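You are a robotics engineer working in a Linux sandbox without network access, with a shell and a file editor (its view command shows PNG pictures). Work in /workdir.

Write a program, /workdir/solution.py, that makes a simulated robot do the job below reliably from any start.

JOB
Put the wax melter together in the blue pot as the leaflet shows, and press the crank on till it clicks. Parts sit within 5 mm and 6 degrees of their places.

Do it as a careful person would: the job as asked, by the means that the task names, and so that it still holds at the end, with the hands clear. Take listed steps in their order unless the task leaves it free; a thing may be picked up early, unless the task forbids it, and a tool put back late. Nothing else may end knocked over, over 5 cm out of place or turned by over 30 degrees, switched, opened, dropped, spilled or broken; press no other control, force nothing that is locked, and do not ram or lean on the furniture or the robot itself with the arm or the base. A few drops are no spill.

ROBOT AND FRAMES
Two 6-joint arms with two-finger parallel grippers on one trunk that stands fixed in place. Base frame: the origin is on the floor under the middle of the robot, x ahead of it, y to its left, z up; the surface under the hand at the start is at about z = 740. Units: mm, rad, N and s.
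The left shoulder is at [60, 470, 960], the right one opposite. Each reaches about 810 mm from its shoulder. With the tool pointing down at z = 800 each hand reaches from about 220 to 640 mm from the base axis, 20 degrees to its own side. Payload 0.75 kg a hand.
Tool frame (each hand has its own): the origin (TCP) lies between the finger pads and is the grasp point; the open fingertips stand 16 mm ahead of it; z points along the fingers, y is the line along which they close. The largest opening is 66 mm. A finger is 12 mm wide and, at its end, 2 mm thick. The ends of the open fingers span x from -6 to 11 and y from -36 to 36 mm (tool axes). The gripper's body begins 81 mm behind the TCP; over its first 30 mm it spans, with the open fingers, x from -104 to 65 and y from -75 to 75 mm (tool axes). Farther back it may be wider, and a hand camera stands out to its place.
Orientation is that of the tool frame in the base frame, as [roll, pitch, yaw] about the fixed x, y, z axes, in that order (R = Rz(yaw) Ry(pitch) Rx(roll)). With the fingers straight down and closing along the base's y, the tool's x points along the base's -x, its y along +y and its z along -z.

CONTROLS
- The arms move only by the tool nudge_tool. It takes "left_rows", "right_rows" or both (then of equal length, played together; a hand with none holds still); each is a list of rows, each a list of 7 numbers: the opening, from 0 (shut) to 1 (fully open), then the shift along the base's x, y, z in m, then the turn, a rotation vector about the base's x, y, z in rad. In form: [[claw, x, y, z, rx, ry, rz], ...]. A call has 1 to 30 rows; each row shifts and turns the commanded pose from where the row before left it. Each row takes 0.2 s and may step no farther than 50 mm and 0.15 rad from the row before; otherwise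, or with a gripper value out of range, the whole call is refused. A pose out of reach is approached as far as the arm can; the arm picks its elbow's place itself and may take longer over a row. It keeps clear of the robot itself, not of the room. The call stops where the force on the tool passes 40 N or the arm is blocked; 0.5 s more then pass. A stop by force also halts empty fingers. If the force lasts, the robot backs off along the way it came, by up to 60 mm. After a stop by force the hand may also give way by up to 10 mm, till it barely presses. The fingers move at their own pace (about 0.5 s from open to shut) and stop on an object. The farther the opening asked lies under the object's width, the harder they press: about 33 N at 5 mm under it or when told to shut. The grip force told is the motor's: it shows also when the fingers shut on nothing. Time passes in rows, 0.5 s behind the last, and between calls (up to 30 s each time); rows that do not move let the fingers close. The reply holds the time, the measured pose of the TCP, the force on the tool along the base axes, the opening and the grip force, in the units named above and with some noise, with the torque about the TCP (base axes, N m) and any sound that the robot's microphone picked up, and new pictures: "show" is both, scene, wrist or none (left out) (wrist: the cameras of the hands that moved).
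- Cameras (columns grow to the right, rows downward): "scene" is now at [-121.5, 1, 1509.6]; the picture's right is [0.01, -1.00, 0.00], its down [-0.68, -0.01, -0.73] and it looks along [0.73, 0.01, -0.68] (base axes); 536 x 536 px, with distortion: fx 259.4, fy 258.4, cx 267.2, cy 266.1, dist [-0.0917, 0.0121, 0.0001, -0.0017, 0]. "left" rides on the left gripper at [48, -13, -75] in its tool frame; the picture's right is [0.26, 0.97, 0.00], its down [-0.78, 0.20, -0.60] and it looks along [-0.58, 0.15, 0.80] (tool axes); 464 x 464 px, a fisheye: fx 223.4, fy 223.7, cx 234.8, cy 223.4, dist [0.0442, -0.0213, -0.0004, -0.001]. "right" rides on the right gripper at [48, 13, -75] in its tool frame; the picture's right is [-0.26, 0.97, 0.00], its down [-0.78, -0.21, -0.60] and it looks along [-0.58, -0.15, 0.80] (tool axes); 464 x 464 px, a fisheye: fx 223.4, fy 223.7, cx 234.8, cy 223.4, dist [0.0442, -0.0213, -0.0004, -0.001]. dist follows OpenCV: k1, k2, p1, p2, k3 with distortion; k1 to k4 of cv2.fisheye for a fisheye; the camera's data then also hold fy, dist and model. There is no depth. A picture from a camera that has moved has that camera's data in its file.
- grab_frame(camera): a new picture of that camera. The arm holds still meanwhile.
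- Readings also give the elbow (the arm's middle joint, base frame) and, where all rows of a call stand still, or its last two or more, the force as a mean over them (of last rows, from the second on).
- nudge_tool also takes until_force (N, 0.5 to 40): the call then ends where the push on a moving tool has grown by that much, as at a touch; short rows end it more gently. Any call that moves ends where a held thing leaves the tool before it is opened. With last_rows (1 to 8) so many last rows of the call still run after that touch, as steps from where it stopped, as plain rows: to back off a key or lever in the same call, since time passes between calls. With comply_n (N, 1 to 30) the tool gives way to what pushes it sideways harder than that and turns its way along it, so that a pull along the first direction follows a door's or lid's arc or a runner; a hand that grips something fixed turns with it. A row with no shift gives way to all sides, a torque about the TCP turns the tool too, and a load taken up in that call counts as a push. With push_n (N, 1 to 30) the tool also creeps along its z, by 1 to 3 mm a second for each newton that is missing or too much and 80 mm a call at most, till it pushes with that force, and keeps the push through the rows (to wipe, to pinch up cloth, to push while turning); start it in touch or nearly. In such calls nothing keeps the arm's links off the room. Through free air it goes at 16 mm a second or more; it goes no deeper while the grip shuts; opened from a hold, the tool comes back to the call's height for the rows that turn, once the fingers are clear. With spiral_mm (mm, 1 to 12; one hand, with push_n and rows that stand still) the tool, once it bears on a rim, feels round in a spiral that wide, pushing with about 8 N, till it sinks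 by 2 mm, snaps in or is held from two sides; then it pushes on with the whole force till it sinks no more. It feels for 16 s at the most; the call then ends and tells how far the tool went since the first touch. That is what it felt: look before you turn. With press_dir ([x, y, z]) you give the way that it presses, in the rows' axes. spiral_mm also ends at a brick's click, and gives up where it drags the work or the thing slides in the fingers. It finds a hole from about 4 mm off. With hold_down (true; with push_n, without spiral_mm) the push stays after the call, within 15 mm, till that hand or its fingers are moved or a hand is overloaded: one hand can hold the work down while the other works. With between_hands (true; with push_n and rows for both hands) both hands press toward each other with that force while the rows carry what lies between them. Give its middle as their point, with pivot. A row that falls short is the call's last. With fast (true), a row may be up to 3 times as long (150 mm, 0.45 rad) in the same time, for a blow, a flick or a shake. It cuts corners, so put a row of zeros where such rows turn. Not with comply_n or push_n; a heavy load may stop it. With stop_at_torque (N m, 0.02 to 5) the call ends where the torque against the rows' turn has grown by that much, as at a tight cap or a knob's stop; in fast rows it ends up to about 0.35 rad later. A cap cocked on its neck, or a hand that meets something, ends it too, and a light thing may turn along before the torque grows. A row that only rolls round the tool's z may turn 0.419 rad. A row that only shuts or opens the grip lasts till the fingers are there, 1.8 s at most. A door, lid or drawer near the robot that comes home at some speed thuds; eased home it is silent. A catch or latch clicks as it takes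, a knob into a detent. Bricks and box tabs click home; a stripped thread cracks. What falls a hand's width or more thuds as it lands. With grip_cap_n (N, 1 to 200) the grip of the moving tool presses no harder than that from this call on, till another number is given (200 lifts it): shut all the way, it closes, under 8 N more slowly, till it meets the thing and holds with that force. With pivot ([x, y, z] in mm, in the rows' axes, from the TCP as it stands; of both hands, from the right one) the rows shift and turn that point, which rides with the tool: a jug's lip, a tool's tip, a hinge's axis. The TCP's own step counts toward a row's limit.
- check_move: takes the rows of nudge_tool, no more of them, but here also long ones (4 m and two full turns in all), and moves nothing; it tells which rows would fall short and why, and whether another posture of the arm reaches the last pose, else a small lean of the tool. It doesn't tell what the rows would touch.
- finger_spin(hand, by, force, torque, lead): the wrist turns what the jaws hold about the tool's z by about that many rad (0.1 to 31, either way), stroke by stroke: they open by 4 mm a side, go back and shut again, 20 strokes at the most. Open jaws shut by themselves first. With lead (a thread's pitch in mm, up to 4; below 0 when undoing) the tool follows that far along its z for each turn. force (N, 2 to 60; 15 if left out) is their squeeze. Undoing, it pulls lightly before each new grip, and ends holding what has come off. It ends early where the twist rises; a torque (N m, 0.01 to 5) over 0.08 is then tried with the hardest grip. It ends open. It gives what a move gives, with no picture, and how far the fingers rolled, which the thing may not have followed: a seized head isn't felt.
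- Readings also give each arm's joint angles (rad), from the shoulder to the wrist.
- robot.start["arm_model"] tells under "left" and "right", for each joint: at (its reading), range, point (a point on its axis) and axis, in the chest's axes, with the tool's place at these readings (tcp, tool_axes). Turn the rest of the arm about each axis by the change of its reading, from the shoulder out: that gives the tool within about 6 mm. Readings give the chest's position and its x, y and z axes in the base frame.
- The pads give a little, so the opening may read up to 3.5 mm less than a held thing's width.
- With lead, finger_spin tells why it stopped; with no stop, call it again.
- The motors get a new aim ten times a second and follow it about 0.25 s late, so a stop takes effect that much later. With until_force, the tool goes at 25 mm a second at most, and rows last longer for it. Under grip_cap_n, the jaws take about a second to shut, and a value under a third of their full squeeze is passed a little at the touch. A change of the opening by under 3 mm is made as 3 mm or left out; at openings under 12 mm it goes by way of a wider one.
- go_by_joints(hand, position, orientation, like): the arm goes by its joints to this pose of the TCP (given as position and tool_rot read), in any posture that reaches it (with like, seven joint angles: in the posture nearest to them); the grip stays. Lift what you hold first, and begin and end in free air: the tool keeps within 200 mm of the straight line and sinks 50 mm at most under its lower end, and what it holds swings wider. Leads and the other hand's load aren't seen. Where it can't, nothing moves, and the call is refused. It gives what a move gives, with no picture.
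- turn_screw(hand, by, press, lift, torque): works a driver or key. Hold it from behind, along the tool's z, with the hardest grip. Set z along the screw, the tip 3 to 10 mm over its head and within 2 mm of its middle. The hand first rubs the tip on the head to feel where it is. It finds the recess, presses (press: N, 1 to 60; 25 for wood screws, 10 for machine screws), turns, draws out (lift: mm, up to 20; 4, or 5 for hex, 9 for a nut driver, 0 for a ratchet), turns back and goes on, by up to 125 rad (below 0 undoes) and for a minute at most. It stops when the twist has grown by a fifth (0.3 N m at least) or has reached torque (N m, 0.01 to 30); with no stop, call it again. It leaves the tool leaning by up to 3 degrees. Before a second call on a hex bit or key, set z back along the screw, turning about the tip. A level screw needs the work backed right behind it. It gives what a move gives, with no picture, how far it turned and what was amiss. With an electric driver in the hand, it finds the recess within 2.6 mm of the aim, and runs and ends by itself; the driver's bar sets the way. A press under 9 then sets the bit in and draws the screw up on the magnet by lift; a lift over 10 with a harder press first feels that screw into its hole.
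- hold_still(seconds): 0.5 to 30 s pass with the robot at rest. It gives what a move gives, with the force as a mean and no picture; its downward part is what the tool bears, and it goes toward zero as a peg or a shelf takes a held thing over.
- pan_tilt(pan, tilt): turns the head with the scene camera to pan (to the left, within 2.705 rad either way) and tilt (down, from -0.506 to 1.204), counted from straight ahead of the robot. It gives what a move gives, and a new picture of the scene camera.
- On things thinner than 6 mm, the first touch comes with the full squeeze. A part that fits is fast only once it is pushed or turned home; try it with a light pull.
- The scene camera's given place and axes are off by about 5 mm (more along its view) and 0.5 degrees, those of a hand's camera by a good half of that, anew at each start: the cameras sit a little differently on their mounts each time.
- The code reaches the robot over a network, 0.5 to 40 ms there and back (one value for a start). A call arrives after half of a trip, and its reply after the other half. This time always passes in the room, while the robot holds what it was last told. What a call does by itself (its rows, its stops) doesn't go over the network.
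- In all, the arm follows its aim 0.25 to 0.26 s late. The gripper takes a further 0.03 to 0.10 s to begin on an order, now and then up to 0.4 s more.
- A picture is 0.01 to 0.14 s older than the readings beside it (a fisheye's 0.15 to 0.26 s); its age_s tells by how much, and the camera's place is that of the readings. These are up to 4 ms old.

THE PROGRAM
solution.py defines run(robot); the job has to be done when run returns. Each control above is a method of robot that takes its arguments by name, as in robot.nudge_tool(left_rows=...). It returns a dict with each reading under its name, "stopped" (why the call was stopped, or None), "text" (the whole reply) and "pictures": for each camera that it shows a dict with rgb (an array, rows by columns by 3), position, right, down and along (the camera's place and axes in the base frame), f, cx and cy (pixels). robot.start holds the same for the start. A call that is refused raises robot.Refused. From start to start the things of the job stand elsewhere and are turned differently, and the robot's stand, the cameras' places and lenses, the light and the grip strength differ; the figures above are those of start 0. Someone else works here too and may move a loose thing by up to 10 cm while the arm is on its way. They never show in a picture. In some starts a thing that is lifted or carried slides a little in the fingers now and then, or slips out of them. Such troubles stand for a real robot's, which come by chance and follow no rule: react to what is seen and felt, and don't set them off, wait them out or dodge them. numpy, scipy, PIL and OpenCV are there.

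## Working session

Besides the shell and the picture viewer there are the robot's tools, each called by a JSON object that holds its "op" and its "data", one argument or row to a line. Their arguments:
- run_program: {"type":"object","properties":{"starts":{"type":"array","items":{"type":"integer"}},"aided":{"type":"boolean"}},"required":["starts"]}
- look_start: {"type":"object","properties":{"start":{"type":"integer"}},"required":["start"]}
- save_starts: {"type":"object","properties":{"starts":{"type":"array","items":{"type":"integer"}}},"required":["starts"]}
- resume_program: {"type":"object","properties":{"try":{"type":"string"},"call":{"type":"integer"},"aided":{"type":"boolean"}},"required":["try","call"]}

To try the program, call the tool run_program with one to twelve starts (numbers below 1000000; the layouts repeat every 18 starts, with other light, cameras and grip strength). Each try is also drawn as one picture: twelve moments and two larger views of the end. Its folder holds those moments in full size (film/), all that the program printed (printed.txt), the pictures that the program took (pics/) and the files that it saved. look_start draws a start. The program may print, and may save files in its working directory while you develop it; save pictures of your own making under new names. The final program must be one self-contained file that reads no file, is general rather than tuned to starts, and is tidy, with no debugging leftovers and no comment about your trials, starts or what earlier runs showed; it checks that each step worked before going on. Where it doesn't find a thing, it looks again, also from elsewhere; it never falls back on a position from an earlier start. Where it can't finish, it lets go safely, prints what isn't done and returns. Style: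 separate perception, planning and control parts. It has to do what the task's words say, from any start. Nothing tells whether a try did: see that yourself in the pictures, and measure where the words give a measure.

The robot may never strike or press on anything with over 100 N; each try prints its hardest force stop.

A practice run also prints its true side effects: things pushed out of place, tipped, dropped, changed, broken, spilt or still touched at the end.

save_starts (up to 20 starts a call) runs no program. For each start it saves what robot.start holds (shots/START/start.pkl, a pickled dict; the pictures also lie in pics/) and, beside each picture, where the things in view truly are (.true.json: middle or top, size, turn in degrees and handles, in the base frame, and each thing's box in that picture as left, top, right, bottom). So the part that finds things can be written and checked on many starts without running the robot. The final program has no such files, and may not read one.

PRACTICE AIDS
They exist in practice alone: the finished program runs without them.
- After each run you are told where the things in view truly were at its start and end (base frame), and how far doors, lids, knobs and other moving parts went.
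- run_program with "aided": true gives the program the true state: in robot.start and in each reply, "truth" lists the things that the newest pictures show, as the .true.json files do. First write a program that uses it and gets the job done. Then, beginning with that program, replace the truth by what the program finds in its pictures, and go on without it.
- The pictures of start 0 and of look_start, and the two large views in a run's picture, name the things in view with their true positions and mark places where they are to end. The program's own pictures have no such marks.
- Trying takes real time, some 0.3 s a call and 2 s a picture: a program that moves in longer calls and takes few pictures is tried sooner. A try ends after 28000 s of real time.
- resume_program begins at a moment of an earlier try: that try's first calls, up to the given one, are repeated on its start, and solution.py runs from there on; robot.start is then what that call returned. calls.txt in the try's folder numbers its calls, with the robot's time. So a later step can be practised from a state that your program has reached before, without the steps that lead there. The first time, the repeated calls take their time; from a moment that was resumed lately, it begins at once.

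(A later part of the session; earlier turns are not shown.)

```bash
cd /workdir && cat src/h_job.py src/z_run.py
```

```text
# =============================================================================
# The job
# =============================================================================

# Pan and tilt of the head for an overview, and those to try next.
HEAD_AIMS = ((0, 0.92), (0, 0.7), (0.3, 0.92), (-0.3, 0.92))
# Roll, lean, height and shift along x of the views that calibrate an arm.
CALIBRATION_VIEWS = ((0, -15, 1020, 0), (0, -30, 950, -40), (70, -25, 960, 0), (140, -30, 970, 40),
                     (80, 0, 940, 0), (0, 15, 940, 90), (-80, 0, 940, 0), (-140, -30, 970, -40),
                     (-70, -25, 960, 40))
# The tray on which each part is sought first.
TRAY_PARTS = {"left": ("wax pot", "trivet", "strainer", "stopper"),
              "right": ("lid", "stirrer", "thermometer", "crank")}
# Shifts and turns of the aim for a part that will not go in.
PROBES = [(0, 0, 0), (0, 0, 0), (2, 1, 1.5), (-2, -1, -1.5), (-1, 2, -1), (1, -2, 1)]
SEEN = 0.35  # the least likeness of a thing that is there


class Job:
    def __init__(self, robot):
        self.robot = robot
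        self.arms = {hand: Arm(robot, hand) for hand in SIDE}
        self.things, self.trays = {}, []
        self.built, self.lost = ["pot"], set()
        self.active = self.taken_from = self.home = None

    def everything(self, *but):
        return [thing for thing in [*self.things.values(), *self.trays] if thing.name not in but]

    def stack(self):
        return [self.things[name] for name in self.built]

    def held(self, arm):
        return next((thing for thing in self.things.values() if thing.holder == arm.hand), None)

    def lose(self, name, message):
        self.lost.add(name)
        raise Trouble(f"the {name} {message}")

    # ---- moving about

    def travel(self, arm, pose):
        """Go up, over whatever stands in the way, and down to a pose."""
        z = Obstacles(self.everything()).clear_height(arm.tool, pose, self.held(arm))
        if arm.tool[2, 3] < z - 6:
            arm.slide(at_height(arm.tool, z), 20)
        arm.swing(at_height(pose, max(z, pose[2, 3])), 0.09 if self.held(arm) else 0.12)
        if pose[2, 3] < z - 6:
            arm.slide(pose)

    def park(self, arm):
        pose = tool_pose((330, 470 * SIDE[arm.hand], 1080), 0)
        if length(arm.miss(pose, PAD)) > 40:
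            self.travel(arm, pose) if self.things else arm.swing(pose)

    def withdraw(self):
        for arm in self.arms.values():
            self.park(arm)

    def use(self, hand):
        for arm in self.arms.values():
            if arm.hand != hand:
                self.park(arm)
        self.active = self.arms[hand]
        return self.active

    # ---- looking

    def views_over(self, arm, pose):
        """Two views from above a pose, with the hand turned as it is there."""
        views, obstacles = [], Obstacles(self.everything())
        spots = [displaced(pose, np.pad(s * 36 * unit(pose[:2, 1]), (0, 4))) for s in (-1, 1)]
        z = obstacles.clear_height(*spots) + 8
        for spot in sorted(spots, key=lambda spot: length(arm.miss(spot, PAD))):
            self.travel(arm, at_height(spot, z))
            arm.grip(FULL_OPENING)
            views.append(arm.look())
        return views

    def views_toward(self, target, hand=None):
        """Two wide views of a place."""
        hand = hand or min(SIDE, key=lambda hand: length(target - SHOULDER[hand]))
        arm, views = self.use(hand), []
        for roll, lean in ((-45, -10), (40, 0)):
            self.travel(arm, viewpoint(arm.errors, target, roll * DEG, lean * DEG, 965))
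            arm.grip(FULL_OPENING)
            views.append(arm.look())
        return views

    def overview(self):
        self.withdraw()
        for pan, tilt in HEAD_AIMS:
            view = View(self.robot.pan_tilt(pan=pan, tilt=tilt)["pictures"]["scene"])
            self.trays, pot = find_trays(view), find_pot(view)
            if pot and len(self.trays) == 2:
                self.things["pot"] = pot
                return
        raise Trouble("the pot and the two trays were not found")

    def calibrate(self, hand, tray):
        """Learn an arm's errors from views round its tray, and find the things there and the pot."""
        arm, views = self.use(hand), []
        for roll, lean, z, ahead in CALIBRATION_VIEWS:
            arm.swing(viewpoint(arm.errors, tray.position + (ahead, 0, 6), roll * DEG, lean * DEG, z))
            views.append(arm.look())
        calibrate_mount(views)
        tray.put(tray.pose, loose((10, 10, 0.2), (0.1, 0.1, 2)))
        fit(views, [tray], [arm.errors.joints, tray.play], (), (30, 20, 10, 6, 4), by_tint=True)
        fit(views, [tray], arm.errors.unknowns() + [tray.play], (), (4, 3), fingers=True)
        for name in TRAY_PARTS[hand]:
            if not self.search(views[:8:2], name, tray.position):
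                self.lost.add(name)
        place = self.things["pot"].position
        views += self.views_toward(place + (0, 0, 60), hand)
        self.things["pot"] = seek(views[-2:], "pot", [shift(z=TABLE_Z)], place, 110, self.everything("pot"))[1]
        things = [tray] + [self.things[name] for name in ("pot", *TRAY_PARTS[hand]) if name not in self.lost]
        for thing in things[1:]:
            level = is_lying(thing.pose) or thing.name in STALKED
            z = TABLE_Z if thing.name == "pot" else TRAY_Z
            loosen(thing, thing.pose if level else at_height(upright(thing.pose), z), 8, 0.2, 0.1)
        unknowns = arm.errors.unknowns() + [thing.play for thing in things] + [view.wobble for view in views]
        fit(views, things, unknowns, (), (4, 3, 2), fingers=True)
        if all(self.things.get(name) in things for name in STALKED):
            self.things["block"] = find_block(views, *map(self.things.get, STALKED), self.everything())
            things.append(self.things["block"])
        return things

    def survey(self):
        """Find all things, and turn both arms' maps about the shoulders till they agree on the pot."""
        self.overview()
        maps = [self.calibrate(hand, tray) for hand, tray in zip(SIDE, self.trays)]
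        left, right = (things[1].position for things in maps)
        if length(right - left) < 30:
            tangents = [SIDE[hand] * np.cross((0, 0, 1), right - SHOULDER[hand])[:2] for hand in SIDE]
            for hand, things, angle in zip(SIDE, maps, np.linalg.solve(np.transpose(tangents), (right - left)[:2])):
                self.arms[hand].errors.joints.value[0] -= SIDE[hand] * angle
                for thing in things:
                    thing.put(shift(*SHOULDER[hand]) @ turn_z(angle) @ shift(*-SHOULDER[hand]) @ thing.pose)

    def search(self, views, name, place):
        """Seek a loose part round a place; tells whether it was found."""
        postures = [raised(posture, TRAY_Z) for posture in POSTURES[name]]
        score, thing = seek(views, name, postures, place, 140, self.everything(name))
        if score > SEEN:
            self.things[name] = thing
            self.lost.discard(name)
            if name == "thermometer":
                read_dial(views, thing)
        return score > SEEN

    def find_part(self, name):
        places = [self.things[name].position] if name in self.things else []
        for place in places + [thing.position for thing in (*self.trays, self.things["pot"])]:
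            place = np.append(place[:2], TRAY_Z)
            if self.search(self.views_toward(place), name, place):
                return
        raise Trouble(f"the {name} is nowhere to be seen")

    def find_stack(self):
        """Find the pot, with all that is in it, after it has been moved."""
        top = self.things[[name for name in self.built if name in BULKY][-1]]
        views = self.views_toward(np.append(top.position[:2], TABLE_Z + 60))
        score, found = seek(views, top.name, [shift(z=seat_height(top.name))], top.position, 120,
                            self.everything(*self.built))
        if score < SEEN:
            raise Trouble("the pot is nowhere to be seen")
        self.move_stack(found.pose @ inverse(top.pose))
        if top.name == "wax pot":
            pot = self.things["pot"]
            turns = [spun(pot.pose, angle) for angle in np.arange(0, 360, 2) * DEG]
            self.move_stack(best_pose(views, Thing("pot", pot.pose), turns, self.everything("pot")) @ inverse(pot.pose))
        self.lost.discard("pot")
        self.measure_stack(views)

    def move_stack(self, move):
        for thing in self.stack():
            thing.put(move @ thing.pose)

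    def measure_stack(self, views):
        track_stack(views, self.stack(), map(seat_height, self.built), self.everything())
        if max(likeness(views, thing, self.everything()) for thing in self.stack() if thing.name in BULKY) < SEEN:
            self.lose("pot", "is no longer where it was")

    def measure_held(self, arm, thing):
        view = arm.look()
        if track_held(view, thing, self.everything()) < SEEN / 2:
            raise Trouble(f"the {thing.name} does not lie right in the fingers")
        if thing.name == "thermometer":
            read_dial([view], thing)
        return view

    # ---- handling

    def way_in(self, name, turn=0.0):
        """The poses that a part passes on its way in, and last its seat."""
        pot = self.things["pot"].pose
        yaw = yaw_of(pot)
        if name == "lid":
            yaw = bearing(apply(pot, (POST_X, 0, 120)) - apply(self.things["wax pot"].pose, (0, 0, 95)))
        elif name == "thermometer":
            yaw += wrapped(yaw_of(self.things["lid"].pose) - yaw) / 2
        return [shift(*apply(self.things[base].pose, point)) @ turn_z(yaw + turn) for base, point in FITTINGS[name].way]

    def twist(self, name, pose):
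        """How far a part at a pose is turned from its place."""
        if name in ANY_TURN:
            return 0.0
        return wrapped(yaw_of(pose) - yaw_of(self.way_in(name)[-1]), SYMMETRY[name] or 2 * math.pi)

    def plan(self, thing, goals, holds, width, lifts=(50, 50)):
        """The better of the two arms' ways to bring a thing to one of the goals, or None."""
        obstacles = Obstacles(self.everything(thing.name))
        best = min((plan_transfer(arm.errors, thing, goals, holds, width, lifts, obstacles)
                    for arm in self.arms.values()), key=lambda plan: plan.cost)
        return best if best.cost < 20 else None

    def arm_for(self, plan, thing):
        if not plan:
            raise Trouble(f"no arm can move the {thing.name} to its place")
        return self.use(plan.hand)

    def pick(self, arm, thing, plan, width):
        """Look at a thing from near by, and close the fingers on it."""
        views, before = self.views_over(arm, thing.pose @ plan.grasp), thing.pose
        if thing.name in self.built:
            self.measure_stack(views)
        elif track(views, thing, self.everything()) < SEEN:
            self.lose(thing.name, "is no longer where it was")
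        if thing.name == "thermometer":
            read_dial(views, thing)
        if length(difference(before, thing.pose)[3:]) > 0.3:
            raise Trouble(f"the {thing.name} has turned")
        pose = thing.pose @ plan.grasp
        arm.grip(plan.opening)
        arm.slide(at_height(pose, arm.tool[2, 3]))
        arm.slide(raised(pose, 14), 10)
        arm.settle(pose, PAD, 1.2)
        arm.grip(0)
        if not width - 3.5 < arm.opening < width + 4 or arm.opening < 0.8:
            raise Trouble(f"the fingers have not closed on the {thing.name}")
        self.taken_from = thing.pose
        thing.put(inverse(arm.tool) @ thing.pose, holder=arm.hand)

    def lower(self, arm, thing, way):
        """Lower a held thing through a list of its poses; tells whether it has come to the last."""
        foot, grasp = thing.position, inverse(thing.pose)
        arm.clicked = False
        if not all(arm.enter(gate @ grasp, foot) for gate in way[:-1]):
            return False
        seated = arm.sink(raised(way[-1] @ grasp, -3), foot) < 7
        if len(way) > 1 and thing.name == "crank":
            return arm.press(foot, 36)
        if len(way) > 1 and thing.name == "stopper":
            arm.press(foot, 22)
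        return seated

    def let_go(self, arm):
        """Stop pressing, open the fingers a little and draw them up."""
        thing = self.held(arm)
        if thing:
            thing.put(arm.tool @ thing.pose)
        arm.follow([arm.q])
        arm.grip(arm.opening + 14)
        arm.slide(raised(arm.tool, 40), 10)

    def set_down(self, arm, thing, pose):
        way = [at_height(pose, TRAY_Z + BLOCK_HEIGHT), pose] if thing.name in STALKED else [pose]
        self.travel(arm, raised(way[0] @ inverse(thing.pose), 14))
        self.lower(arm, thing, way)
        self.let_go(arm)

    def recover(self):
        """After trouble, put back what is held and bring the hands up."""
        for arm in self.arms.values():
            thing = self.held(arm)
            if thing and thing.name not in self.built and arm.still_holds():
                with contextlib.suppress(Trouble):
                    self.set_down(arm, thing, self.taken_from)
            if self.held(arm):
                self.lost.add("pot" if thing.name in self.built else thing.name)
            if self.held(arm) or arm.claw == 0:
                self.let_go(arm)

    # ---- the steps

    def draw_pot_near(self):
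        pot = self.things["pot"]
        spot = work_spot(pot, self.trays)
        for _ in range(3):
            if length((pot.position - spot)[:2]) < 22:
                return
            plan = self.plan(pot, [pose_of(spot, pot.pose[:3, :3])], HOLDS["pot"], 3)
            arm = self.arm_for(plan, pot)
            self.pick(arm, pot, plan, 3)
            if self.home is None:
                self.home = self.taken_from[:3, 3]
            pose = shift(*(spot - self.taken_from[:3, 3])[:2], 2) @ arm.tool
            arm.slide(pose, 10, free=False)
            arm.slide(shift(*arm.miss(pose, PAD)[:2]) @ pose, 30, free=False)
            self.let_go(arm)
            self.find_stack()
        raise Trouble("the pot does not follow the hand")

    def return_pot(self):
        """Slide the pot back, between both hands, to where it stood."""
        pot = self.things["pot"]
        for _ in range(3):
            way = (self.home - pot.position) * (1, 1, 0)
            if length(way) < 25 or way[0] < 10:
                return
            obstacles = Obstacles(self.everything()), Obstacles(self.everything(*self.built))
            poses = {arm: plan_shove(arm.errors, pot, way, *obstacles) for arm in self.arms.values()}
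            self.withdraw()
            for arm, pose in poses.items():
                self.travel(arm, pose @ shift(z=-110))
                arm.grip(0)
                arm.slide(pose @ shift(z=-25), 10)
                arm.settle(pose, PAD, 1.5)
            shove(poses, way + 2 * SHOVE_GAP * unit(way))
            for arm in poses:
                arm.follow([arm.q])
                arm.slide(shift(*-SHOVE_GAP * unit(arm.tool[:2, 2])) @ arm.tool @ shift(z=-110), 10)
            self.move_stack(shift(*way))
            self.find_stack()

    def move(self, thing, plan, width):
        """Put a loose part down in another place or posture."""
        arm = self.arm_for(plan, thing)
        self.pick(arm, thing, plan, width)
        arm.slide(raised(arm.tool, 40), 10)
        self.travel(arm, raised(plan.goal @ inverse(thing.pose), 30))
        self.measure_held(arm, thing)
        self.set_down(arm, thing, plan.goal)

    def stand_up(self, thing):
        """Stand a lying part on a tray; if no arm can do that as it lies, first lay it another way."""
        holds, width = LYING_HOLDS[thing.name], 16
        spots = free_spots(self.trays, Obstacles(self.everything(thing.name)), thing.position)
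        goals = placings(thing, shift(z=TRAY_Z), spots)
        plan = self.plan(thing, goals, holds, width)
        if not plan:
            handy = (pose for pose in placings(thing, thing.pose, spots)
                     if self.plan(Thing(thing.name, pose), goals, holds, width))
            self.move(thing, self.plan(thing, list(itertools.islice(handy, 4)), holds, width), width)
            plan = self.plan(thing, goals, holds, width)
        self.move(thing, plan, width)

    def put_in(self, name):
        thing, width = self.things[name], FITTINGS[name].width
        if is_lying(thing.pose):
            self.stand_up(thing)
        way = self.way_in(name)
        turns = AROUND if name in ANY_TURN else np.arange(0, 6, SYMMETRY[name] or 7)
        plan = self.plan(thing, [way[-1] @ turn_z(turn) for turn in turns], HOLDS[name], width,
                         (40, way[0][2, 3] - way[-1][2, 3] + 12))
        arm = self.arm_for(plan, thing)
        turn = yaw_of(plan.goal) - yaw_of(way[-1])
        if name in WIDE:
            self.measure_stack(self.views_over(arm, plan.goal @ plan.grasp))
        self.pick(arm, thing, plan, width)
        arm.slide(raised(arm.tool, 36), 9)
        for x, y, degrees in PROBES:
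            self.travel(arm, raised(self.way_in(name, turn)[0] @ inverse(thing.pose), 18))
            view = self.measure_held(arm, thing)
            if name not in WIDE:
                self.measure_stack([view])
            elif has_strayed(View(self.robot.grab_frame(camera="scene")["pictures"]["scene"]), self.things["pot"]):
                self.lose("pot", "has been moved")
            if self.lower(arm, thing, [shift(x, y) @ pose for pose in self.way_in(name, turn + degrees * DEG)]):
                self.let_go(arm)
                self.built.append(name)
                return
        raise Trouble(f"the {name} does not go in")

    def check(self, name):
        """Make sure that a part sits in its place; returns how far it is turned from it."""
        thing, arm = self.things[name], self.active
        thing.put(shift(*self.way_in(name)[-1][:3, 3]) @ turn_z(yaw_of(thing.pose)))
        for look in (lambda: self.views_over(arm, pose_of(thing.position, arm.tool[:3, :3])),
                     lambda: self.views_toward(apply(thing.pose, thing.middle), arm.hand)):
            views = look()
            self.measure_stack(views)
            score = track(views, thing, self.everything(), 1, 20)
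            if score > 0.8 * SEEN and length(thing.position - self.way_in(name)[-1][:3, 3]) < 5:
                if name == "thermometer":
                    read_dial(views, thing)
                return self.twist(name, thing.pose)
        self.built.remove(name)
        self.lose(name, "does not sit in its place")

    def untwist(self, name):
        """Take hold of a part in its seat and turn it the right way."""
        thing, width = self.things[name], FITTINGS[name].width
        plan = self.plan(thing, [spun(thing.pose, -self.twist(name, thing.pose))], HOLDS[name], width)
        arm = self.arm_for(plan, thing)
        self.pick(arm, thing, plan, width)
        self.measure_held(arm, thing)
        for _ in range(2):
            pose = arm.tool @ thing.pose
            arm.creep(spun(pose, -self.twist(name, pose)) @ inverse(thing.pose), PAD, free=False)
        self.let_go(arm)

    def install(self, name):
        if name not in self.built:
            if name == "trivet":
                self.draw_pot_near()
            if name in self.lost:
                self.find_part(name)
            self.put_in(name)
        for _ in range(3):
            if abs(self.check(name)) < 2.5 * DEG or name == "lid":
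                return
            self.untwist(name)

    def persist(self, step, *arguments):
        """Do a step, starting it again after trouble."""
        for tries_left in range(4, -1, -1):
            try:
                if "pot" in self.lost:
                    self.find_stack()
                return step(*arguments)
            except Trouble as trouble:
                print("Trouble:", trouble)
                self.recover()
                if not tries_left:
                    raise

    def work(self):
        self.survey()
        for name in FITTINGS:
            self.persist(self.install, name)
        if self.home is not None:
            self.persist(self.return_pot)


def run(robot):
    job = Job(robot)
    try:
        job.work()
    except (Trouble, robot.Refused) as trouble:
        missing = [name for name in FITTINGS if name not in job.built]
        print(f"Stopped, as {trouble}.",
              "Not put in: " + ", ".join(missing) if missing else "All parts are in, but the pot is not back in its place.")
    with contextlib.suppress(Trouble):
        job.withdraw()
```

{"op": "run_program", "data": {
  "starts": [1,3,10,5],
  "aided": true
}}

```text
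start 1: the program ran to its end; ended at 637 s after 376 calls; force stops 0; side effects: none; picture: runs/009_start1/film.png
truly, at the start (base frame, mm): water pot middle [459.0, -23.0, 807.0], turned -129.0 degrees; trivet middle [328.0, 242.0, 751.0], turned -90.0 degrees; wax pot middle [466.0, 306.0, 791.0], turned -90.0 degrees; stirrer middle [289.0, -265.0, 820.0], turned -92.0 degrees; melter lid middle [427.0, -280.0, 766.0], turned -92.0 degrees; wax strainer middle [479.0, 177.0, 760.0], turned -166.0 degrees; stopper middle [313.0, 352.0, 755.0], turned -90.0 degrees; dial thermometer middle [285.0, -355.0, 784.0], turned -92.0 degrees; crank middle [437.0, -391.0, 762.0], turned -92.0 degrees; stirrer block middle [287.0, -294.0, 760.0], turned -92.0 degrees; pot tray middle [398.0, 270.0, 746.0], turned -90.0 degrees; lid tray middle [382.0, -313.0, 746.0], turned -92.0 degrees
truly, at the end (base frame, mm): water pot middle [460.0, -24.0, 807.0], turned -132.0 degrees; trivet middle [453.0, -17.0, 752.0], turned -132.0 degrees; wax pot middle [453.0, -19.0, 807.0], turned -152.0 degrees; stirrer middle [453.0, -18.0, 835.0], turned -132.0 degrees; melter lid middle [467.0, -32.0, 870.0], turned -132.0 degrees; wax strainer middle [475.0, 5.0, 855.0], turned 106.0 degrees; stopper middle [475.0, 5.0, 874.0], turned 160.0 degrees; dial thermometer middle [427.0, -48.0, 848.0], turned -131.0 degrees; crank middle [433.0, -1.0, 914.0], turned -132.0 degrees; stirrer block middle [287.0, -295.0, 760.0], turned -93.0 degrees; lid tray middle [382.0, -313.0, 746.0], turned -92.0 degrees; pot tray middle [398.0, 270.0, 746.0], turned -90.0 degrees
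334 ! ['heard: snap']
376 clock 637.4 cpu 63 wall 710

start 3: the program ran to its end; ended at 718 s after 429 calls; force stops 0; side effects: none; picture: runs/009_start3/film.png
truly, at the start (base frame, mm): water pot middle [478.0, -15.0, 807.0], turned 67.0 degrees; trivet middle [370.0, 259.0, 751.0], turned -96.0 degrees; wax pot middle [513.0, 309.0, 791.0], turned -96.0 degrees; stirrer middle [343.0, -265.0, 820.0], turned -93.0 degrees; melter lid middle [481.0, -282.0, 766.0], turned -93.0 degrees; wax strainer middle [488.0, 199.0, 760.0], turned 138.0 degrees; stopper middle [366.0, 370.0, 755.0], turned -96.0 degrees; dial thermometer middle [339.0, -356.0, 784.0], turned -93.0 degrees; crank middle [465.0, -377.0, 753.0], turned -130.0 degrees; pot tray middle [442.0, 280.0, 746.0], turned -96.0 degrees; stirrer block middle [342.0, -295.0, 760.0], turned -93.0 degrees; lid tray middle [436.0, -315.0, 746.0], turned -93.0 degrees
truly, at the end (base frame, mm): water pot middle [479.0, -14.0, 807.0], turned 69.0 degrees; wax pot middle [489.0, -19.0, 807.0], turned -141.0 degrees; stirrer middle [489.0, -20.0, 835.0], turned -110.0 degrees; melter lid middle [472.0, -13.0, 870.0], turned 67.0 degrees; wax strainer middle [475.0, -51.0, 855.0], turned 50.0 degrees; stopper middle [476.0, -51.0, 874.0], turned -4.0 degrees; dial thermometer middle [504.0, 15.0, 848.0], turned 68.0 degrees; crank middle [514.0, -31.0, 914.0], turned 68.0 degrees; stirrer block middle [341.0, -295.0, 760.0], turned -93.0 degrees; lid tray middle [436.0, -315.0, 746.0], turned -93.0 degrees; pot tray middle [442.0, 280.0, 746.0], turned -96.0 degrees
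239 Trouble: the strainer is no longer where it was
387 ! ['heard: snap']
429 clock 717.8 cpu 66 wall 767

start 10: the program ran to its end; ended at 699 s after 411 calls; force stops 0; side effects: none; picture: runs/009_start10/film.png
truly, at the start (base frame, mm): water pot middle [495.0, -13.0, 807.0], turned 129.0 degrees; trivet middle [378.0, 242.0, 751.0], turned -90.0 degrees; wax pot middle [516.0, 306.0, 791.0], turned -90.0 degrees; stirrer middle [326.0, -268.0, 820.0], turned -90.0 degrees; melter lid middle [465.0, -278.0, 766.0], turned -90.0 degrees; wax strainer middle [493.0, 195.0, 760.0], turned -142.0 degrees; stopper middle [363.0, 352.0, 755.0], turned -90.0 degrees; dial thermometer middle [327.0, -359.0, 784.0], turned -90.0 degrees; crank middle [480.0, -388.0, 762.0], turned -90.0 degrees; stirrer block middle [326.0, -298.0, 760.0], turned -90.0 degrees; pot tray middle [448.0, 270.0, 746.0], turned -90.0 degrees; lid tray middle [421.0, -313.0, 746.0], turned -90.0 degrees
truly, at the end (base frame, mm): water pot middle [481.0, -22.0, 807.0], turned 125.0 degrees; wax pot middle [490.0, -17.0, 807.0], turned -121.0 degrees; stirrer middle [491.0, -16.0, 835.0], turned -54.0 degrees; melter lid middle [474.0, -26.0, 870.0], turned 123.0 degrees; wax strainer middle [508.0, -43.0, 855.0], turned -153.0 degrees; stopper middle [508.0, -43.0, 874.0], turned -123.0 degrees; dial thermometer middle [469.0, 18.0, 848.0], turned 124.0 degrees; crank middle [513.0, 0.0, 914.0], turned 124.0 degrees; stirrer block middle [325.0, -298.0, 760.0], turned -90.0 degrees; lid tray middle [421.0, -313.0, 746.0], turned -90.0 degrees; pot tray middle [448.0, 270.0, 746.0], turned -90.0 degrees
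279 Trouble: the stopper is no longer where it was
369 ! ['heard: snap']
411 clock 699.2 cpu 65 wall 764

start 5: the program ran to its end; ended at 782 s after 468 calls; force stops 0; side effects: none; picture: runs/009_start5/film.png
truly, at the start (base frame, mm): water pot middle [497.0, -23.0, 807.0], turned 89.0 degrees; trivet middle [374.0, 243.0, 751.0], turned -101.0 degrees; wax pot middle [522.0, 280.0, 791.0], turned -101.0 degrees; stirrer middle [344.0, -262.0, 820.0], turned -93.0 degrees; melter lid middle [482.0, -278.0, 766.0], turned -93.0 degrees; wax strainer middle [522.0, 164.0, 760.0], turned -101.0 degrees; stopper middle [380.0, 354.0, 755.0], turned -101.0 degrees; dial thermometer middle [340.0, -353.0, 784.0], turned -93.0 degrees; crank middle [465.0, -389.0, 753.0], turned 157.0 degrees; stirrer block middle [342.0, -292.0, 760.0], turned -93.0 degrees; lid tray middle [437.0, -311.0, 746.0], turned -93.0 degrees; pot tray middle [448.0, 258.0, 746.0], turned -101.0 degrees
truly, at the end (base frame, mm): water pot middle [495.0, -20.0, 807.0], turned 79.0 degrees; wax pot middle [506.0, -23.0, 807.0], turned -115.0 degrees; stirrer middle [507.0, -23.0, 835.0], turned -100.0 degrees; melter lid middle [488.0, -20.0, 870.0], turned 79.0 degrees; wax strainer middle [501.0, -57.0, 855.0], turned -169.0 degrees; stopper middle [501.0, -57.0, 874.0], turned 161.0 degrees; dial thermometer middle [514.0, 14.0, 848.0], turned 79.0 degrees; crank middle [534.0, -28.0, 914.0], turned 80.0 degrees; stirrer block middle [342.0, -292.0, 760.0], turned -93.0 degrees; lid tray middle [437.0, -311.0, 746.0], turned -93.0 degrees; pot tray middle [448.0, 258.0, 746.0], turned -101.0 degrees
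149 ! ['stopped in row 6 (left hand): the held thing left the tool; the commanded pose is now the measured one']
149 Trouble: a move was stopped: stopped in row 6 (left hand): the held thing left the tool; the commanded pose is now the measured one
424 ! ['heard: snap']
468 clock 781.7 cpu 72 wall 815
```

```bash
cd /workdir && cat src/f_planning.py src/g_control.py
```

```text
# =============================================================================
# Planning
# =============================================================================


class Trouble(Exception):
    """A step cannot go on as planned."""


# How thick each part is where it is held, and its way in: the points, each on
# an earlier part, at which it enters something narrow, and last its seat.
Fitting = collections.namedtuple("Fitting", "width way")
FITTINGS = {
    "trivet": Fitting(10, [("pot", (0, 0, POT_HEIGHT)), ("pot", (0, 0, 5))]),
    "wax pot": Fitting(3, [("pot", (0, 0, POT_HEIGHT)), ("pot", (0, 0, 26)), ("pot", (0, 0, 20))]),
    "stirrer": Fitting(8, [("wax pot", (0, 0, 29)), ("wax pot", (0, 0, 4))]),
    "lid": Fitting(20, [("wax pot", (0, 0, z)) for z in (146, 105.5, 95, 88)]),
    "strainer": Fitting(40, [("lid", (0, PORT_Y, 11.4)), ("lid", (0, PORT_Y, -8.6))]),
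    "stopper": Fitting(14, [("strainer", (0, 0, 32)), ("strainer", (0, 0, 23))]),
    "thermometer": Fitting(30, [("lid", (0, BOSS_Y, 23.4)), ("lid", (0, BOSS_Y, -35.3))]),
    "crank": Fitting(20, [("lid", (0, 0, 58)), ("lid", (0, 0, 48))]),
}
ANY_TURN = ("wax pot", "strainer", "stopper")
WIDE = ("trivet", "wax pot", "lid")
SHOVE_GAP = 5.0
AROUND = np.arange(-180, 180, 22.5) * DEG
LEANS = np.array([0] + [s * a for a in (4, 8, 12, 17, 23, 30, 37, 42, 46, 50, 60, 75, 90) for s in (1, -1)]) * DEG


def seat_height(name):
    if name == "pot":
        return TABLE_Z
    base, point = FITTINGS[name].way[-1]
    return seat_height(base) + point[2]


def on_wall(radius, z, angles):
    return [((radius * math.cos(a), radius * math.sin(a), z), a + s * math.pi / 2)
            for a in angles for s in (-1, 1)]


# Where on each thing the pads may close, and the heading of the tool there.
HOLDS = {
    "pot": on_wall(73.8, 77, [a for a in AROUND if abs(a) > 0.7]),
    "trivet": [((0, y, 7.5), s * math.pi / 2) for y in (0, -12, 12, -24, 24) for s in (-1, 1)],
    "wax pot": on_wall(59.1, 82, AROUND),
    "stirrer": [((0, 0, 120), a) for a in AROUND],
    "lid": [((0, 0, 33), a) for a in AROUND],
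    "strainer": [((0, 0, 27), a) for a in AROUND],
    "stopper": [((0, 0, 18), a) for a in AROUND],
    "thermometer": [((0, 0, 65), a) for a in AROUND],
    "crank": [((0, 0, 11), a) for a in AROUND if abs(math.sin(a)) < 0.6],
}
LYING_HOLDS = {"crank": [((KNOB_X, y, 25), s * math.pi / 2) for y in (-2, 2) for s in (-1, 1)]}

Transfer = collections.namedtuple("Transfer", "cost hand grasp opening goal")


def grasp_at(point, heading, lean):
    return tool_pose(point, heading, lean) @ shift(*-PAD)


def awkwardness(errors, pose):
    """A cost for the arm's posture at a pose; infinite where it cannot go."""
    q = errors.angles(pose)
    if q is None or q[1] > 1.19 or q[2] < 0.43 or abs(q[3]) > 1.7 or not 0.25 < q[4] < 2.13 or abs(q[5]) > 2.95:
        return math.inf
    return 8 * max(0.8 - q[2], 0) ** 2 + 0.05 * q[5] ** 2 + 5 * max(abs(q[5]) - 2.7, q[4] - 2.0, q[1] - 1.1, 0)


def within_reach(errors, pose):
    """The pose, leant outward as little as the arm needs to get there."""
    away = outward(errors.hand, pose[:3, 3])
    for lean in np.arange(0, 70, 2) * DEG:
        leant = displaced(pose, np.array([0, 0, 0, math.sin(away), -math.cos(away), 0]) * lean)
        q = errors.angles(leant)
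        if q is not None and q[2] > 0.43 and q[4] < 2.13:
            return leant
    raise Trouble(f"a place is out of the {errors.hand} arm's reach")


def viewpoint(errors, target, roll, lean, z):
    """A pose at height z whose camera looks at the target, or as near to it as it can."""
    hand, target = errors.hand, np.array(target, float)
    for _ in range(40):
        pose = tool_pose(target, outward(hand, target) - SIDE[hand] * roll, lean)
        sight = pose[:3, :3] @ (-0.55, 0.15 * SIDE[hand], 0.82)
        pose[:3, 3] += sight * (z - target[2]) / sight[2]
        if awkwardness(errors, pose) < math.inf:
            return pose
        away = target[:2] - SHOULDER[hand][:2]
        target[:2] += 15 * unit(away) * np.sign(400 - length(away))
    raise Trouble(f"the {hand} camera cannot be brought to bear")


class Obstacles:
    """The edges of the things that stand about, as points."""

    def __init__(self, things):
        eye = np.array([999.0, 0, 0])
        groups = [apply(thing.pose, np.vstack(solid.edges(eye))[:, :3])
                  for thing in things if not thing.holder for solid in thing.solids if solid.edges(eye)]
        self.points = np.vstack(groups)
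        self.starts = np.cumsum([0] + [len(group) for group in groups[:-1]])

    def crowding(self, pose, opening):
        """A cost for how near the hand comes to them, and to the floor, at a pose."""
        points = apply(inverse(pose), self.points)
        folded = np.column_stack([points[:, 0], abs(points[:, 1]) - opening / 2, points[:, 2]])
        gaps = np.min([s.distances(points) for s in HAND] + [s.distances(folded) for s in FINGER], axis=0)
        floor = min(apply(pose, solid.corners)[:, 2].min() for solid in HAND) - TRAY_Z
        gaps = np.append(np.minimum.reduceat(gaps, self.starts), floor)
        tips = apply(pose, FINGER_BLADE)[:, 2].min() - TRAY_Z
        return (3 * np.clip(1 - gaps / 14, 0, None) ** 2 + 20 * (gaps < 0)).sum() + 0.3 * max(2.5 - tips, 0)

    def clear_height(self, start, end, load=None):
        """The height of the tool at which the hand and its load pass over them between two poses."""
        way, points = end[:2, 3] - start[:2, 3], self.points[:, :2] - start[:2, 3]
        share = np.clip(points @ way / (way @ way + 1e-6), 0, 1)
        aside = length(points - share[:, None] * way) - 15 - 0.7 * length(way) * share * (1 - share)
        corners = np.vstack([HAND_CORNERS] + ([apply(load.pose, load.points[::5])] if load else []))
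        corners = np.vstack([corners @ pose[:3, :3].T for pose in (start, end)])
        tops = [self.points[aside < radius, 2].max(initial=TRAY_Z) for radius in length(corners[:, :2])]
        return (tops - corners[:, 2]).max() + 18

    def room_at(self, point):
        return length(self.points[:, :2] - point[:2]).min()


def plan_transfer(errors, thing, goals, holds, width, lifts, obstacles):
    """The best grasp for bringing a thing to one of the goals.

    The arm has to reach it at both ends, and lifts[0] and lifts[1] above them.
    """
    best = Transfer(math.inf, None, None, None, None)
    for lean in LEANS:
        options = []
        for point, heading in holds:
            grasp = grasp_at(point, heading, lean)
            slant = max(math.pi - tilt_of(pose @ grasp) for pose in (thing.pose, *goals[:1]))
            if slant > 1.0:
                continue
            cost = slant / 0.2 + length(point[:2]) / 40 \
                + max(awkwardness(errors, raised(thing.pose @ grasp, h)) for h in (0, lifts[0]))
            for goal in goals if cost < best.cost else ():
                there = max(awkwardness(errors, raised(goal @ grasp, h)) for h in (0, lifts[1]))
                options.append((cost + there + length(goal[:2, 3] - thing.position[:2]) / 300, grasp, goal))
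        for cost, grasp, goal in sorted(options, key=lambda option: option[0])[:300]:
            for opening, more in ((width + 20, 0), (width + 10, 3)):
                if cost + more < best.cost:
                    more += sum(obstacles.crowding(pose @ grasp, opening) for pose in (thing.pose, goal))
                    best = min(best, Transfer(cost + more, errors.hand, grasp, opening, goal), key=lambda plan: plan.cost)
    return best


def plan_shove(errors, pot, way, with_pot, without_pot):
    """A pose from which shut fingers can push the pot, as nearly straight from the shoulder as may be."""
    options = []
    for aside, z, lean in itertools.product(range(-28, 29, 4), (28, 42, 56, 70), (25, 32, 40)):
        heading = outward(errors.hand, pot.position + way / 2) + aside * DEG
        pose = (shift(*pot.position) @ turn_z(heading) @ shift(-POT_RADIUS - SHOVE_GAP - 4, 0, z - 3)
                @ tool_pose((0, 0, 0), 0, lean * DEG) @ shift(*-FINGERTIP))
        cost = (aside / 10) ** 2 + z / 70 + with_pot.crowding(pose, 0) + without_pot.crowding(shift(*way / 2) @ pose, 0)
        options.append((cost + max(awkwardness(errors, p) for p in (pose, shift(*way) @ pose)), pose))
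    cost, pose = min(options, key=lambda option: option[0])
    if cost > 20:
        raise Trouble(f"the {errors.hand} hand cannot get behind the pot")
    return pose


def free_spots(trays, obstacles, near):
    """The roomiest places on the tray that is nearest to a point."""
    tray = min(trays, key=lambda tray: length(tray.position - near))
    spots = apply(at_height(tray.pose, TRAY_Z), grid((90, 30), (60, 30)))
    return sorted(spots, key=obstacles.room_at, reverse=True)[:6]


def placings(thing, pose, spots):
    """Poses like this one, turned all ways, with the thing's middle over each of the spots."""
    centred = shift(*-apply(pose, thing.middle)[:2]) @ pose
    return [shift(*spot[:2]) @ turn_z(yaw) @ centred for spot in spots for yaw in AROUND[::2]]


def work_spot(pot, trays):
    """The place between the trays where both arms reach down into the pot best."""
    corners = np.vstack([apply(tray.pose, grid((150, 150), (125, 125))) for tray in trays])
    sides = ConvexHull(corners[:, :2]).equations
    spots = pot.position + grid((300, 4), (200, 4))
    free = (spots[:, :2] @ sides[:, :2].T + sides[:, 2]).max(axis=1) < -50
    for tray in trays:
        free &= length(np.maximum(abs(apply(inverse(tray.pose), spots)[:, :2]) - (150, 125), 0)) > 92
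    if not free.any():
        raise Trouble("there is no room for the pot within reach")
    left, right = (length((spots - SHOULDER[hand])[:, :2]) for hand in ("left", "right"))
    cost = np.maximum(np.maximum(left - 20, right), 520) + 0.05 * length(spots - pot.position)
    return spots[np.where(free, cost, math.inf).argmin()]


# =============================================================================
# Control
# =============================================================================

STIFFNESS = np.array([43.0, 265.0, 227.0, 10.0, 37.0, 10.0])  # N m per rad of lead
FINE_JOINTS = [1, 3, 4, 5]
STILL = np.zeros(6)


def lead_at(hand, q, side):
    """How far the command must lead each joint against its sag and, to a side, its friction."""
    lever = length((apply(forward_kinematics(hand, q), (0, 0, -100)) - SHOULDER[hand])[:2]) / 100
    sag = np.array([0, 4.5 - 4.9 * lever, -10, 0, 1, 0])
    friction = np.array([5, 2.8 * lever - 1.5, 8.5, 1.5, 2, 4])
    return (sag + side * friction) / 1000


def play(moves, **options):
    """Have one arm, or both at once, make its steps and come to rest; returns the last reply."""
    count = 1 + max(map(len, moves.values()))
    rows = {arm.hand + "_rows": [[arm.claw / FULL_OPENING, *map(float, step / (1000, 1000, 1000, 1, 1, 1))]
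                                 for step in steps + [STILL] * (count - len(steps))]
            for arm, steps in moves.items()}
    for first in range(0, count, 30):
        reply = next(iter(moves)).robot.nudge_tool(**{k: v[first:first + 30] for k, v in rows.items()}, **options)
        for arm in moves:
            arm.read(reply)
        if reply["stopped"]:
            raise Trouble(f"a move was stopped: {reply['stopped']}")
    return reply


class Arm:
    """One soft arm.  Poses given to it and read from it are true poses of the tool."""

    def __init__(self, robot, hand):
        self.robot, self.hand = robot, hand
        self.errors = ArmErrors(hand)
        self.clicked = False
        self.read(robot.start)
        self.claw = FULL_OPENING
        self.bias = np.zeros(6)
        self.command = self.q - np.array([0, 14, 6, 0, 1, 0]) / 1000

    def read(self, reply):
        axes = Rotation.from_euler("xyz", reply[self.hand + "_tool_rot"]).as_matrix()
        self.reading = pose_of(reply[self.hand + "_position"], axes)
        self.q = inverse_kinematics(self.hand, self.reading)
        self.opening = reply[self.hand + "_gripper_width"]
        self.clicked |= any(sound in reply.get("text", "") for sound in ("snap", "click"))
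        if reply.get("stopped"):
            self.command = self.q + self.bias + lead_at(self.hand, self.q, 0)

    @property
    def tool(self):
        return self.errors.tool(self.q)

    def look(self):
        reply = play({self: []}, show="wrist")
        return View(reply["pictures"][self.hand], self.errors, self.reading, self.opening)

    def grip(self, opening):
        opening = float(np.clip(opening, 0, FULL_OPENING))
        if opening != self.claw:
            self.claw = opening
            play({self: [STILL] * 2})

    def still_holds(self):
        play({self: [STILL] * 2})
        return self.opening > 0.8

    def angles(self, pose):
        return self.errors.angles(within_reach(self.errors, pose))

    def steps_along(self, path, extra=0.0):
        """The steps of the command that lead through joint angles, and the way that each joint last turns."""
        steps, last, side = [], self.q, np.zeros(6)
        for q in path:
            side = np.clip(side + (q - last) / 0.003, -1, 1)
            command = q + self.bias + lead_at(self.hand, q, side) + extra
            step = difference(*(forward_kinematics(self.hand, c) for c in (self.command, command)))
            count = int(max(length(step[:3]) / 48, length(step[3:]) / 0.145)) + 1
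            steps += [step / count] * count
            last, self.command = q, command
        return steps, side

    def follow(self, path, free=True, extra=0.0):
        """Pass through joint angles; in free air, learn from where the joints come to rest."""
        steps, side = self.steps_along(path, extra)
        play({self: steps})
        if free:
            error = (path[-1] - self.q) * (abs(side) == 1)
            self.bias = np.clip(self.bias + 0.8 * error - 0.55 * np.clip(error, -0.007, 0.007), -0.08, 0.08)

    def line(self, start, end, pace):
        """Joint angles along a straight line, about pace mm apart."""
        way = difference(start, end)
        count = int(max(length(way[:3]), 200 * length(way[3:])) / pace) + 1
        return [self.angles(displaced(start, way * (k + 1) / count)) for k in range(count)]

    def slide(self, pose, pace=15.0, free=True):
        """Move in a straight line, by pace mm a row."""
        self.follow(self.line(self.tool, pose, pace), free)

    def swing(self, pose, pace=0.12):
        """Move joint by joint, by pace rad a row, without dipping on the way."""
        first, last = self.q, self.angles(pose)
        count = int(np.max(abs(last - first) * (1.8, 1.5, 1, 1, 1, 1)) / pace) + 1
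        heights = np.linspace(self.tool[2, 3], pose[2, 3], count + 1)
        path = []
        for q, z in zip(np.linspace(first, last, count + 1)[1:-1], heights[1:]):
            between = self.errors.tool(q)
            path.append(q if between[2, 3] > z else self.angles(at_height(between, z)))
        self.follow(path + [last])

    def miss(self, pose, point):
        """From where a point of the tool frame is to where it would be at pose."""
        return apply(pose, point) - apply(self.tool, point)

    def creep(self, pose, point, free=True):
        """Close a small miss by shoulder and wrist, while friction keeps the other joints still."""
        rates = self.errors.jacobian(self.q, point)[np.ix_([0, 1, 2, 5], FINE_JOINTS)]
        wanted = np.append(self.miss(pose, point), difference(self.tool, pose)[5])
        weighted = rates.T * (1, 1, 1, 80 ** 2)
        q = self.q.copy()
        q[FINE_JOINTS] += np.linalg.solve(weighted @ rates + 400 * np.eye(4), weighted @ wanted)
        self.follow([q], free)

    def settle(self, pose, point=PAD, tolerance=1.0):
        """Bring a point of the tool frame to where it would be at pose."""
        self.slide(pose, 10)
        if length(self.miss(pose, point)) > 5:
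            self.slide(pose)
        for _ in range(4):
            if length(self.miss(pose, point) * (1, 1, 0.4)) < tolerance:
                break
            self.creep(pose, point)

    def sink(self, pose, point):
        """Go down to a pose by short moves, till something holds the hand up; returns the way left."""
        start = self.tool
        way = difference(start, pose)
        count = int(length(way[:3]) / 16) + 1
        for k in range(count):
            stage = displaced(start, way * (k + 1) / count)
            self.slide(stage, 6, free=False)
            if self.miss(stage, point)[2] < -7:
                break
        return -self.miss(pose, point)[2]

    def enter(self, pose, point):
        """Feel a held thing into the narrow place that it meets at pose; tells whether it is in."""
        if self.miss(pose, point)[2] < -26 and self.sink(raised(pose, 14), point) > 7:
            return False
        for _ in range(2):
            self.settle(raised(pose, 4), point)
            for depth in (1, 7, 8):
                self.creep(raised(pose, -depth), point, free=False)
                if self.miss(pose, point)[2] > 3.5:
                    return True
        return False

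    def press(self, point, most):
        """Bear down on a point of the tool frame, harder and harder up to so many N; tells whether it clicked."""
        q = self.q
        for force in (10, 16, 22, 27, 32, 36):
            if force <= most and not self.clicked:
                torques = -force * self.errors.jacobian(self.q, point)[2] / 1000
                self.follow([q], False, torques / STIFFNESS + (0, 0.012, 0.007, 0, 0, 0))
        return self.clicked


def shove(starts, way):
    """Move both hands by the same way from their poses, each making up for what it lags behind."""
    count = int(length(way) / 20) + 1
    aims, lags = {arm: arm.tool for arm in starts}, dict.fromkeys(starts, np.zeros(3))
    for share in [*np.linspace(0, 1, count + 1), 1]:
        goals = {arm: shift(*share * way) @ pose for arm, pose in starts.items()}
        last, aims = aims, {arm: shift(*lags[arm]) @ goals[arm] for arm in starts}
        play({arm: arm.steps_along(arm.line(last[arm], aims[arm], 5))[0] for arm in starts})
        lags = {arm: 0.6 * (lags[arm] + arm.miss(goals[arm], PAD)) for arm in starts}
```

View /workdir/runs/009_start5/film.png

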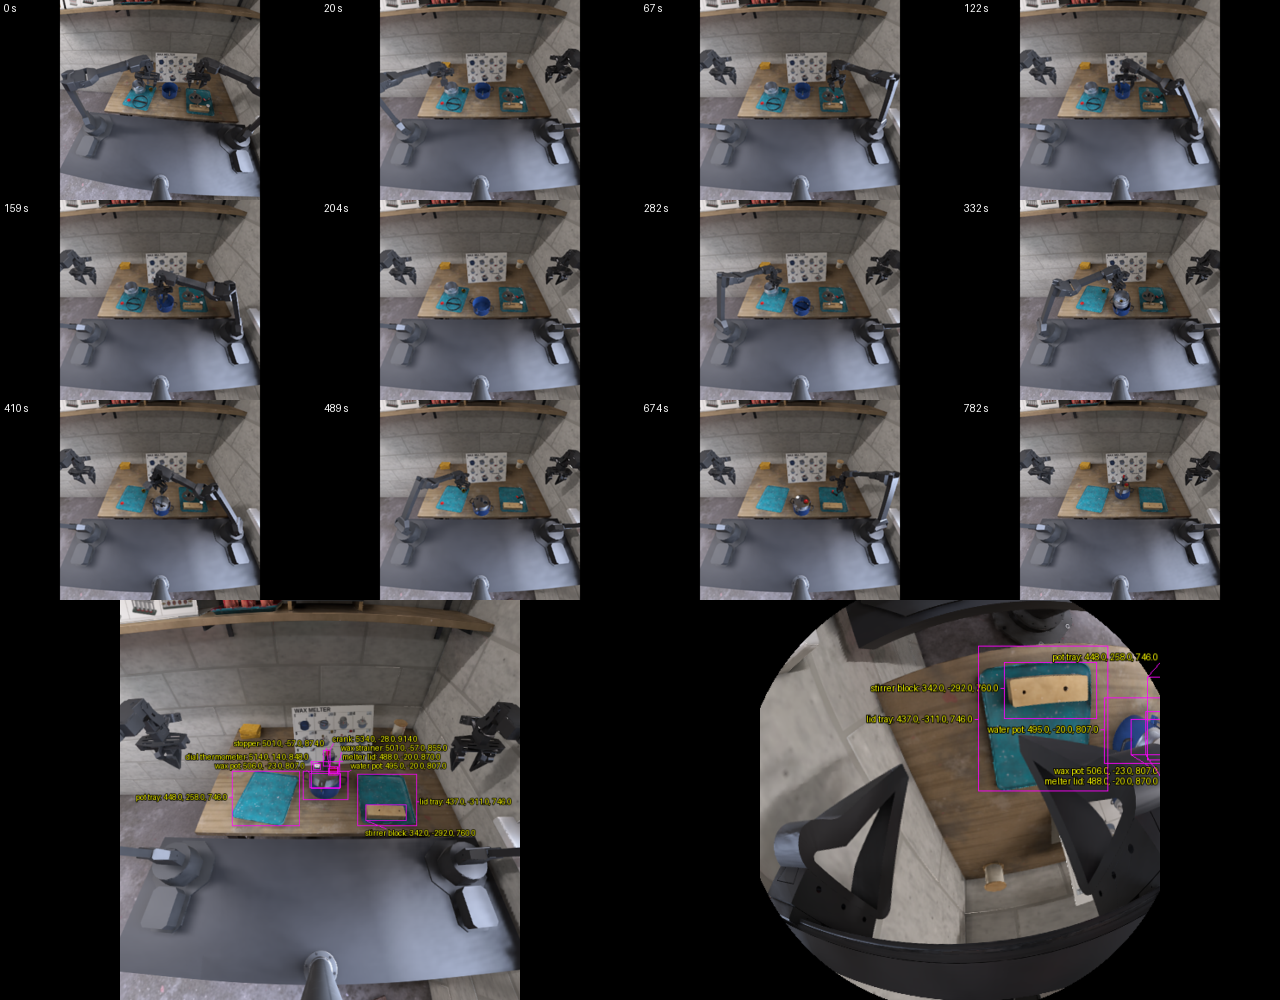

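```bash
cd /workdir && cat dev/tr.sh && dev/tr.sh 009 5 125 200 | cut -c1-260
```

```text
#!/bin/bash
# tr.sh run start from to [all]
f=$(ls -d /workdir/runs/$(printf %03d $1)_*start$2)/trace.txt
if [ "$5" = all ]; then cat $f; else grep -v '  \. ' $f; fi | awk -v a=$3 -v b=$4 '$1>=a && $1<=b' | uniq | cut -c1-${W:-135}dev/tr.sh: line 3: printf: 009: invalid octal number
ls: cannot access '/workdir/runs/000_*start5': No such file or directory
grep: /trace.txt: No such file or directory
```

```bash
cd /workdir && W=220 dev/tr.sh 9 5 132 200 
```

```text
133   see pot 0.69 (334.6,-9.1,743.1 y153.9 t0.8) T[327.9,-11.8,740 y154 t0]
133   see trivet 0.70 (335.1,-10.6,748.1 y-26.5 t0.9) T[329.0,-14.0,745 y-26 t0]
133   see trivet 0.71 (335.0,-10.6,748.4 y-26.8 t0.3) T[329.0,-14.0,745 y-26 t0]
133 CHECK trivet -0.7
133 PLAN wax pot left cost 2.7 lean 0 q 0.47,0.67,1.31,0.08,1.18,0.08 > 1.12,0.70,1.19,0.08,1.27,-0.50 goal (334.4,-8.9,763.1 y-71.1 t0.0)
137   see pot 0.75 (333.7,-8.6,743.4 y153.8 t0.3) T[327.9,-11.8,740 y154 t0]
137   see trivet 0.76 (334.8,-10.9,748.5 y-26.7 t0.3) T[329.0,-14.0,745 y-26 t0]
142   see wax pot 0.68 (528.0,285.5,744.9 y-0.3 t0.3) T[522.0,280.0,744 y-11 t0]
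148 grip -> 2.0 23.9
149 PRINT ! ['stopped in row 6 (left hand): the held thing left the tool; the commanded pose is now the measured one']
149 PRINT Trouble: a move was stopped: stopped in row 6 (left hand): the held thing left the tool; the commanded pose is now the measured one
158   seek wax pot 0.75 (527.2,284.1,743.7 y-0.0 t0.2) T[521.0,279.0,744 y-13 t0]
158 PLAN wax pot left cost 2.7 lean 0 q 0.25,0.68,1.31,0.07,1.19,-0.14 > 0.92,0.79,1.03,0.08,1.35,0.08 goal (333.8,-8.6,763.4 y-26.2 t0.0)
162   see pot 0.69 (333.4,-8.0,742.3 y153.8 t0.2) T[327.9,-11.8,740 y154 t0]
162   see trivet 0.74 (334.2,-10.5,747.4 y-26.4 t0.2) T[329.0,-14.0,745 y-26 t0]
166   see wax pot 0.71 (526.7,284.5,744.2 y-0.0 t0.4) T[521.0,279.0,744 y-13 t0]
172 grip -> 2.0 24.1
177 held wax pot 0.73 shift 0.8,1.4,5.4 turn -1.0,-0.1,-0.4 (335.2,-3.9,834.4 y-25.9 t1.1) T[329.0,-9.0,829 y-39 t2]
182 enter True off -0.4,0.4,-6.7
191 enter True off 1.0,-1.1,-5.9
192 lowered wax pot True off 1.7,-1.9,0.2,-0.2,-0.2,0.0
200   see pot 0.56 (333.7,-8.1,742.2 y153.7 t0.1) T[327.9,-11.8,740 y154 t0]
200   see wax pot 0.71 (334.1,-9.7,762.3 y-26.5 t0.2) T[329.0,-13.0,760 y-40 t0]
200   see wax pot 0.71 (333.9,-9.8,762.8 y-26.5 t0.3) T[329.0,-13.0,760 y-40 t0]
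200 CHECK wax pot 0.0
```

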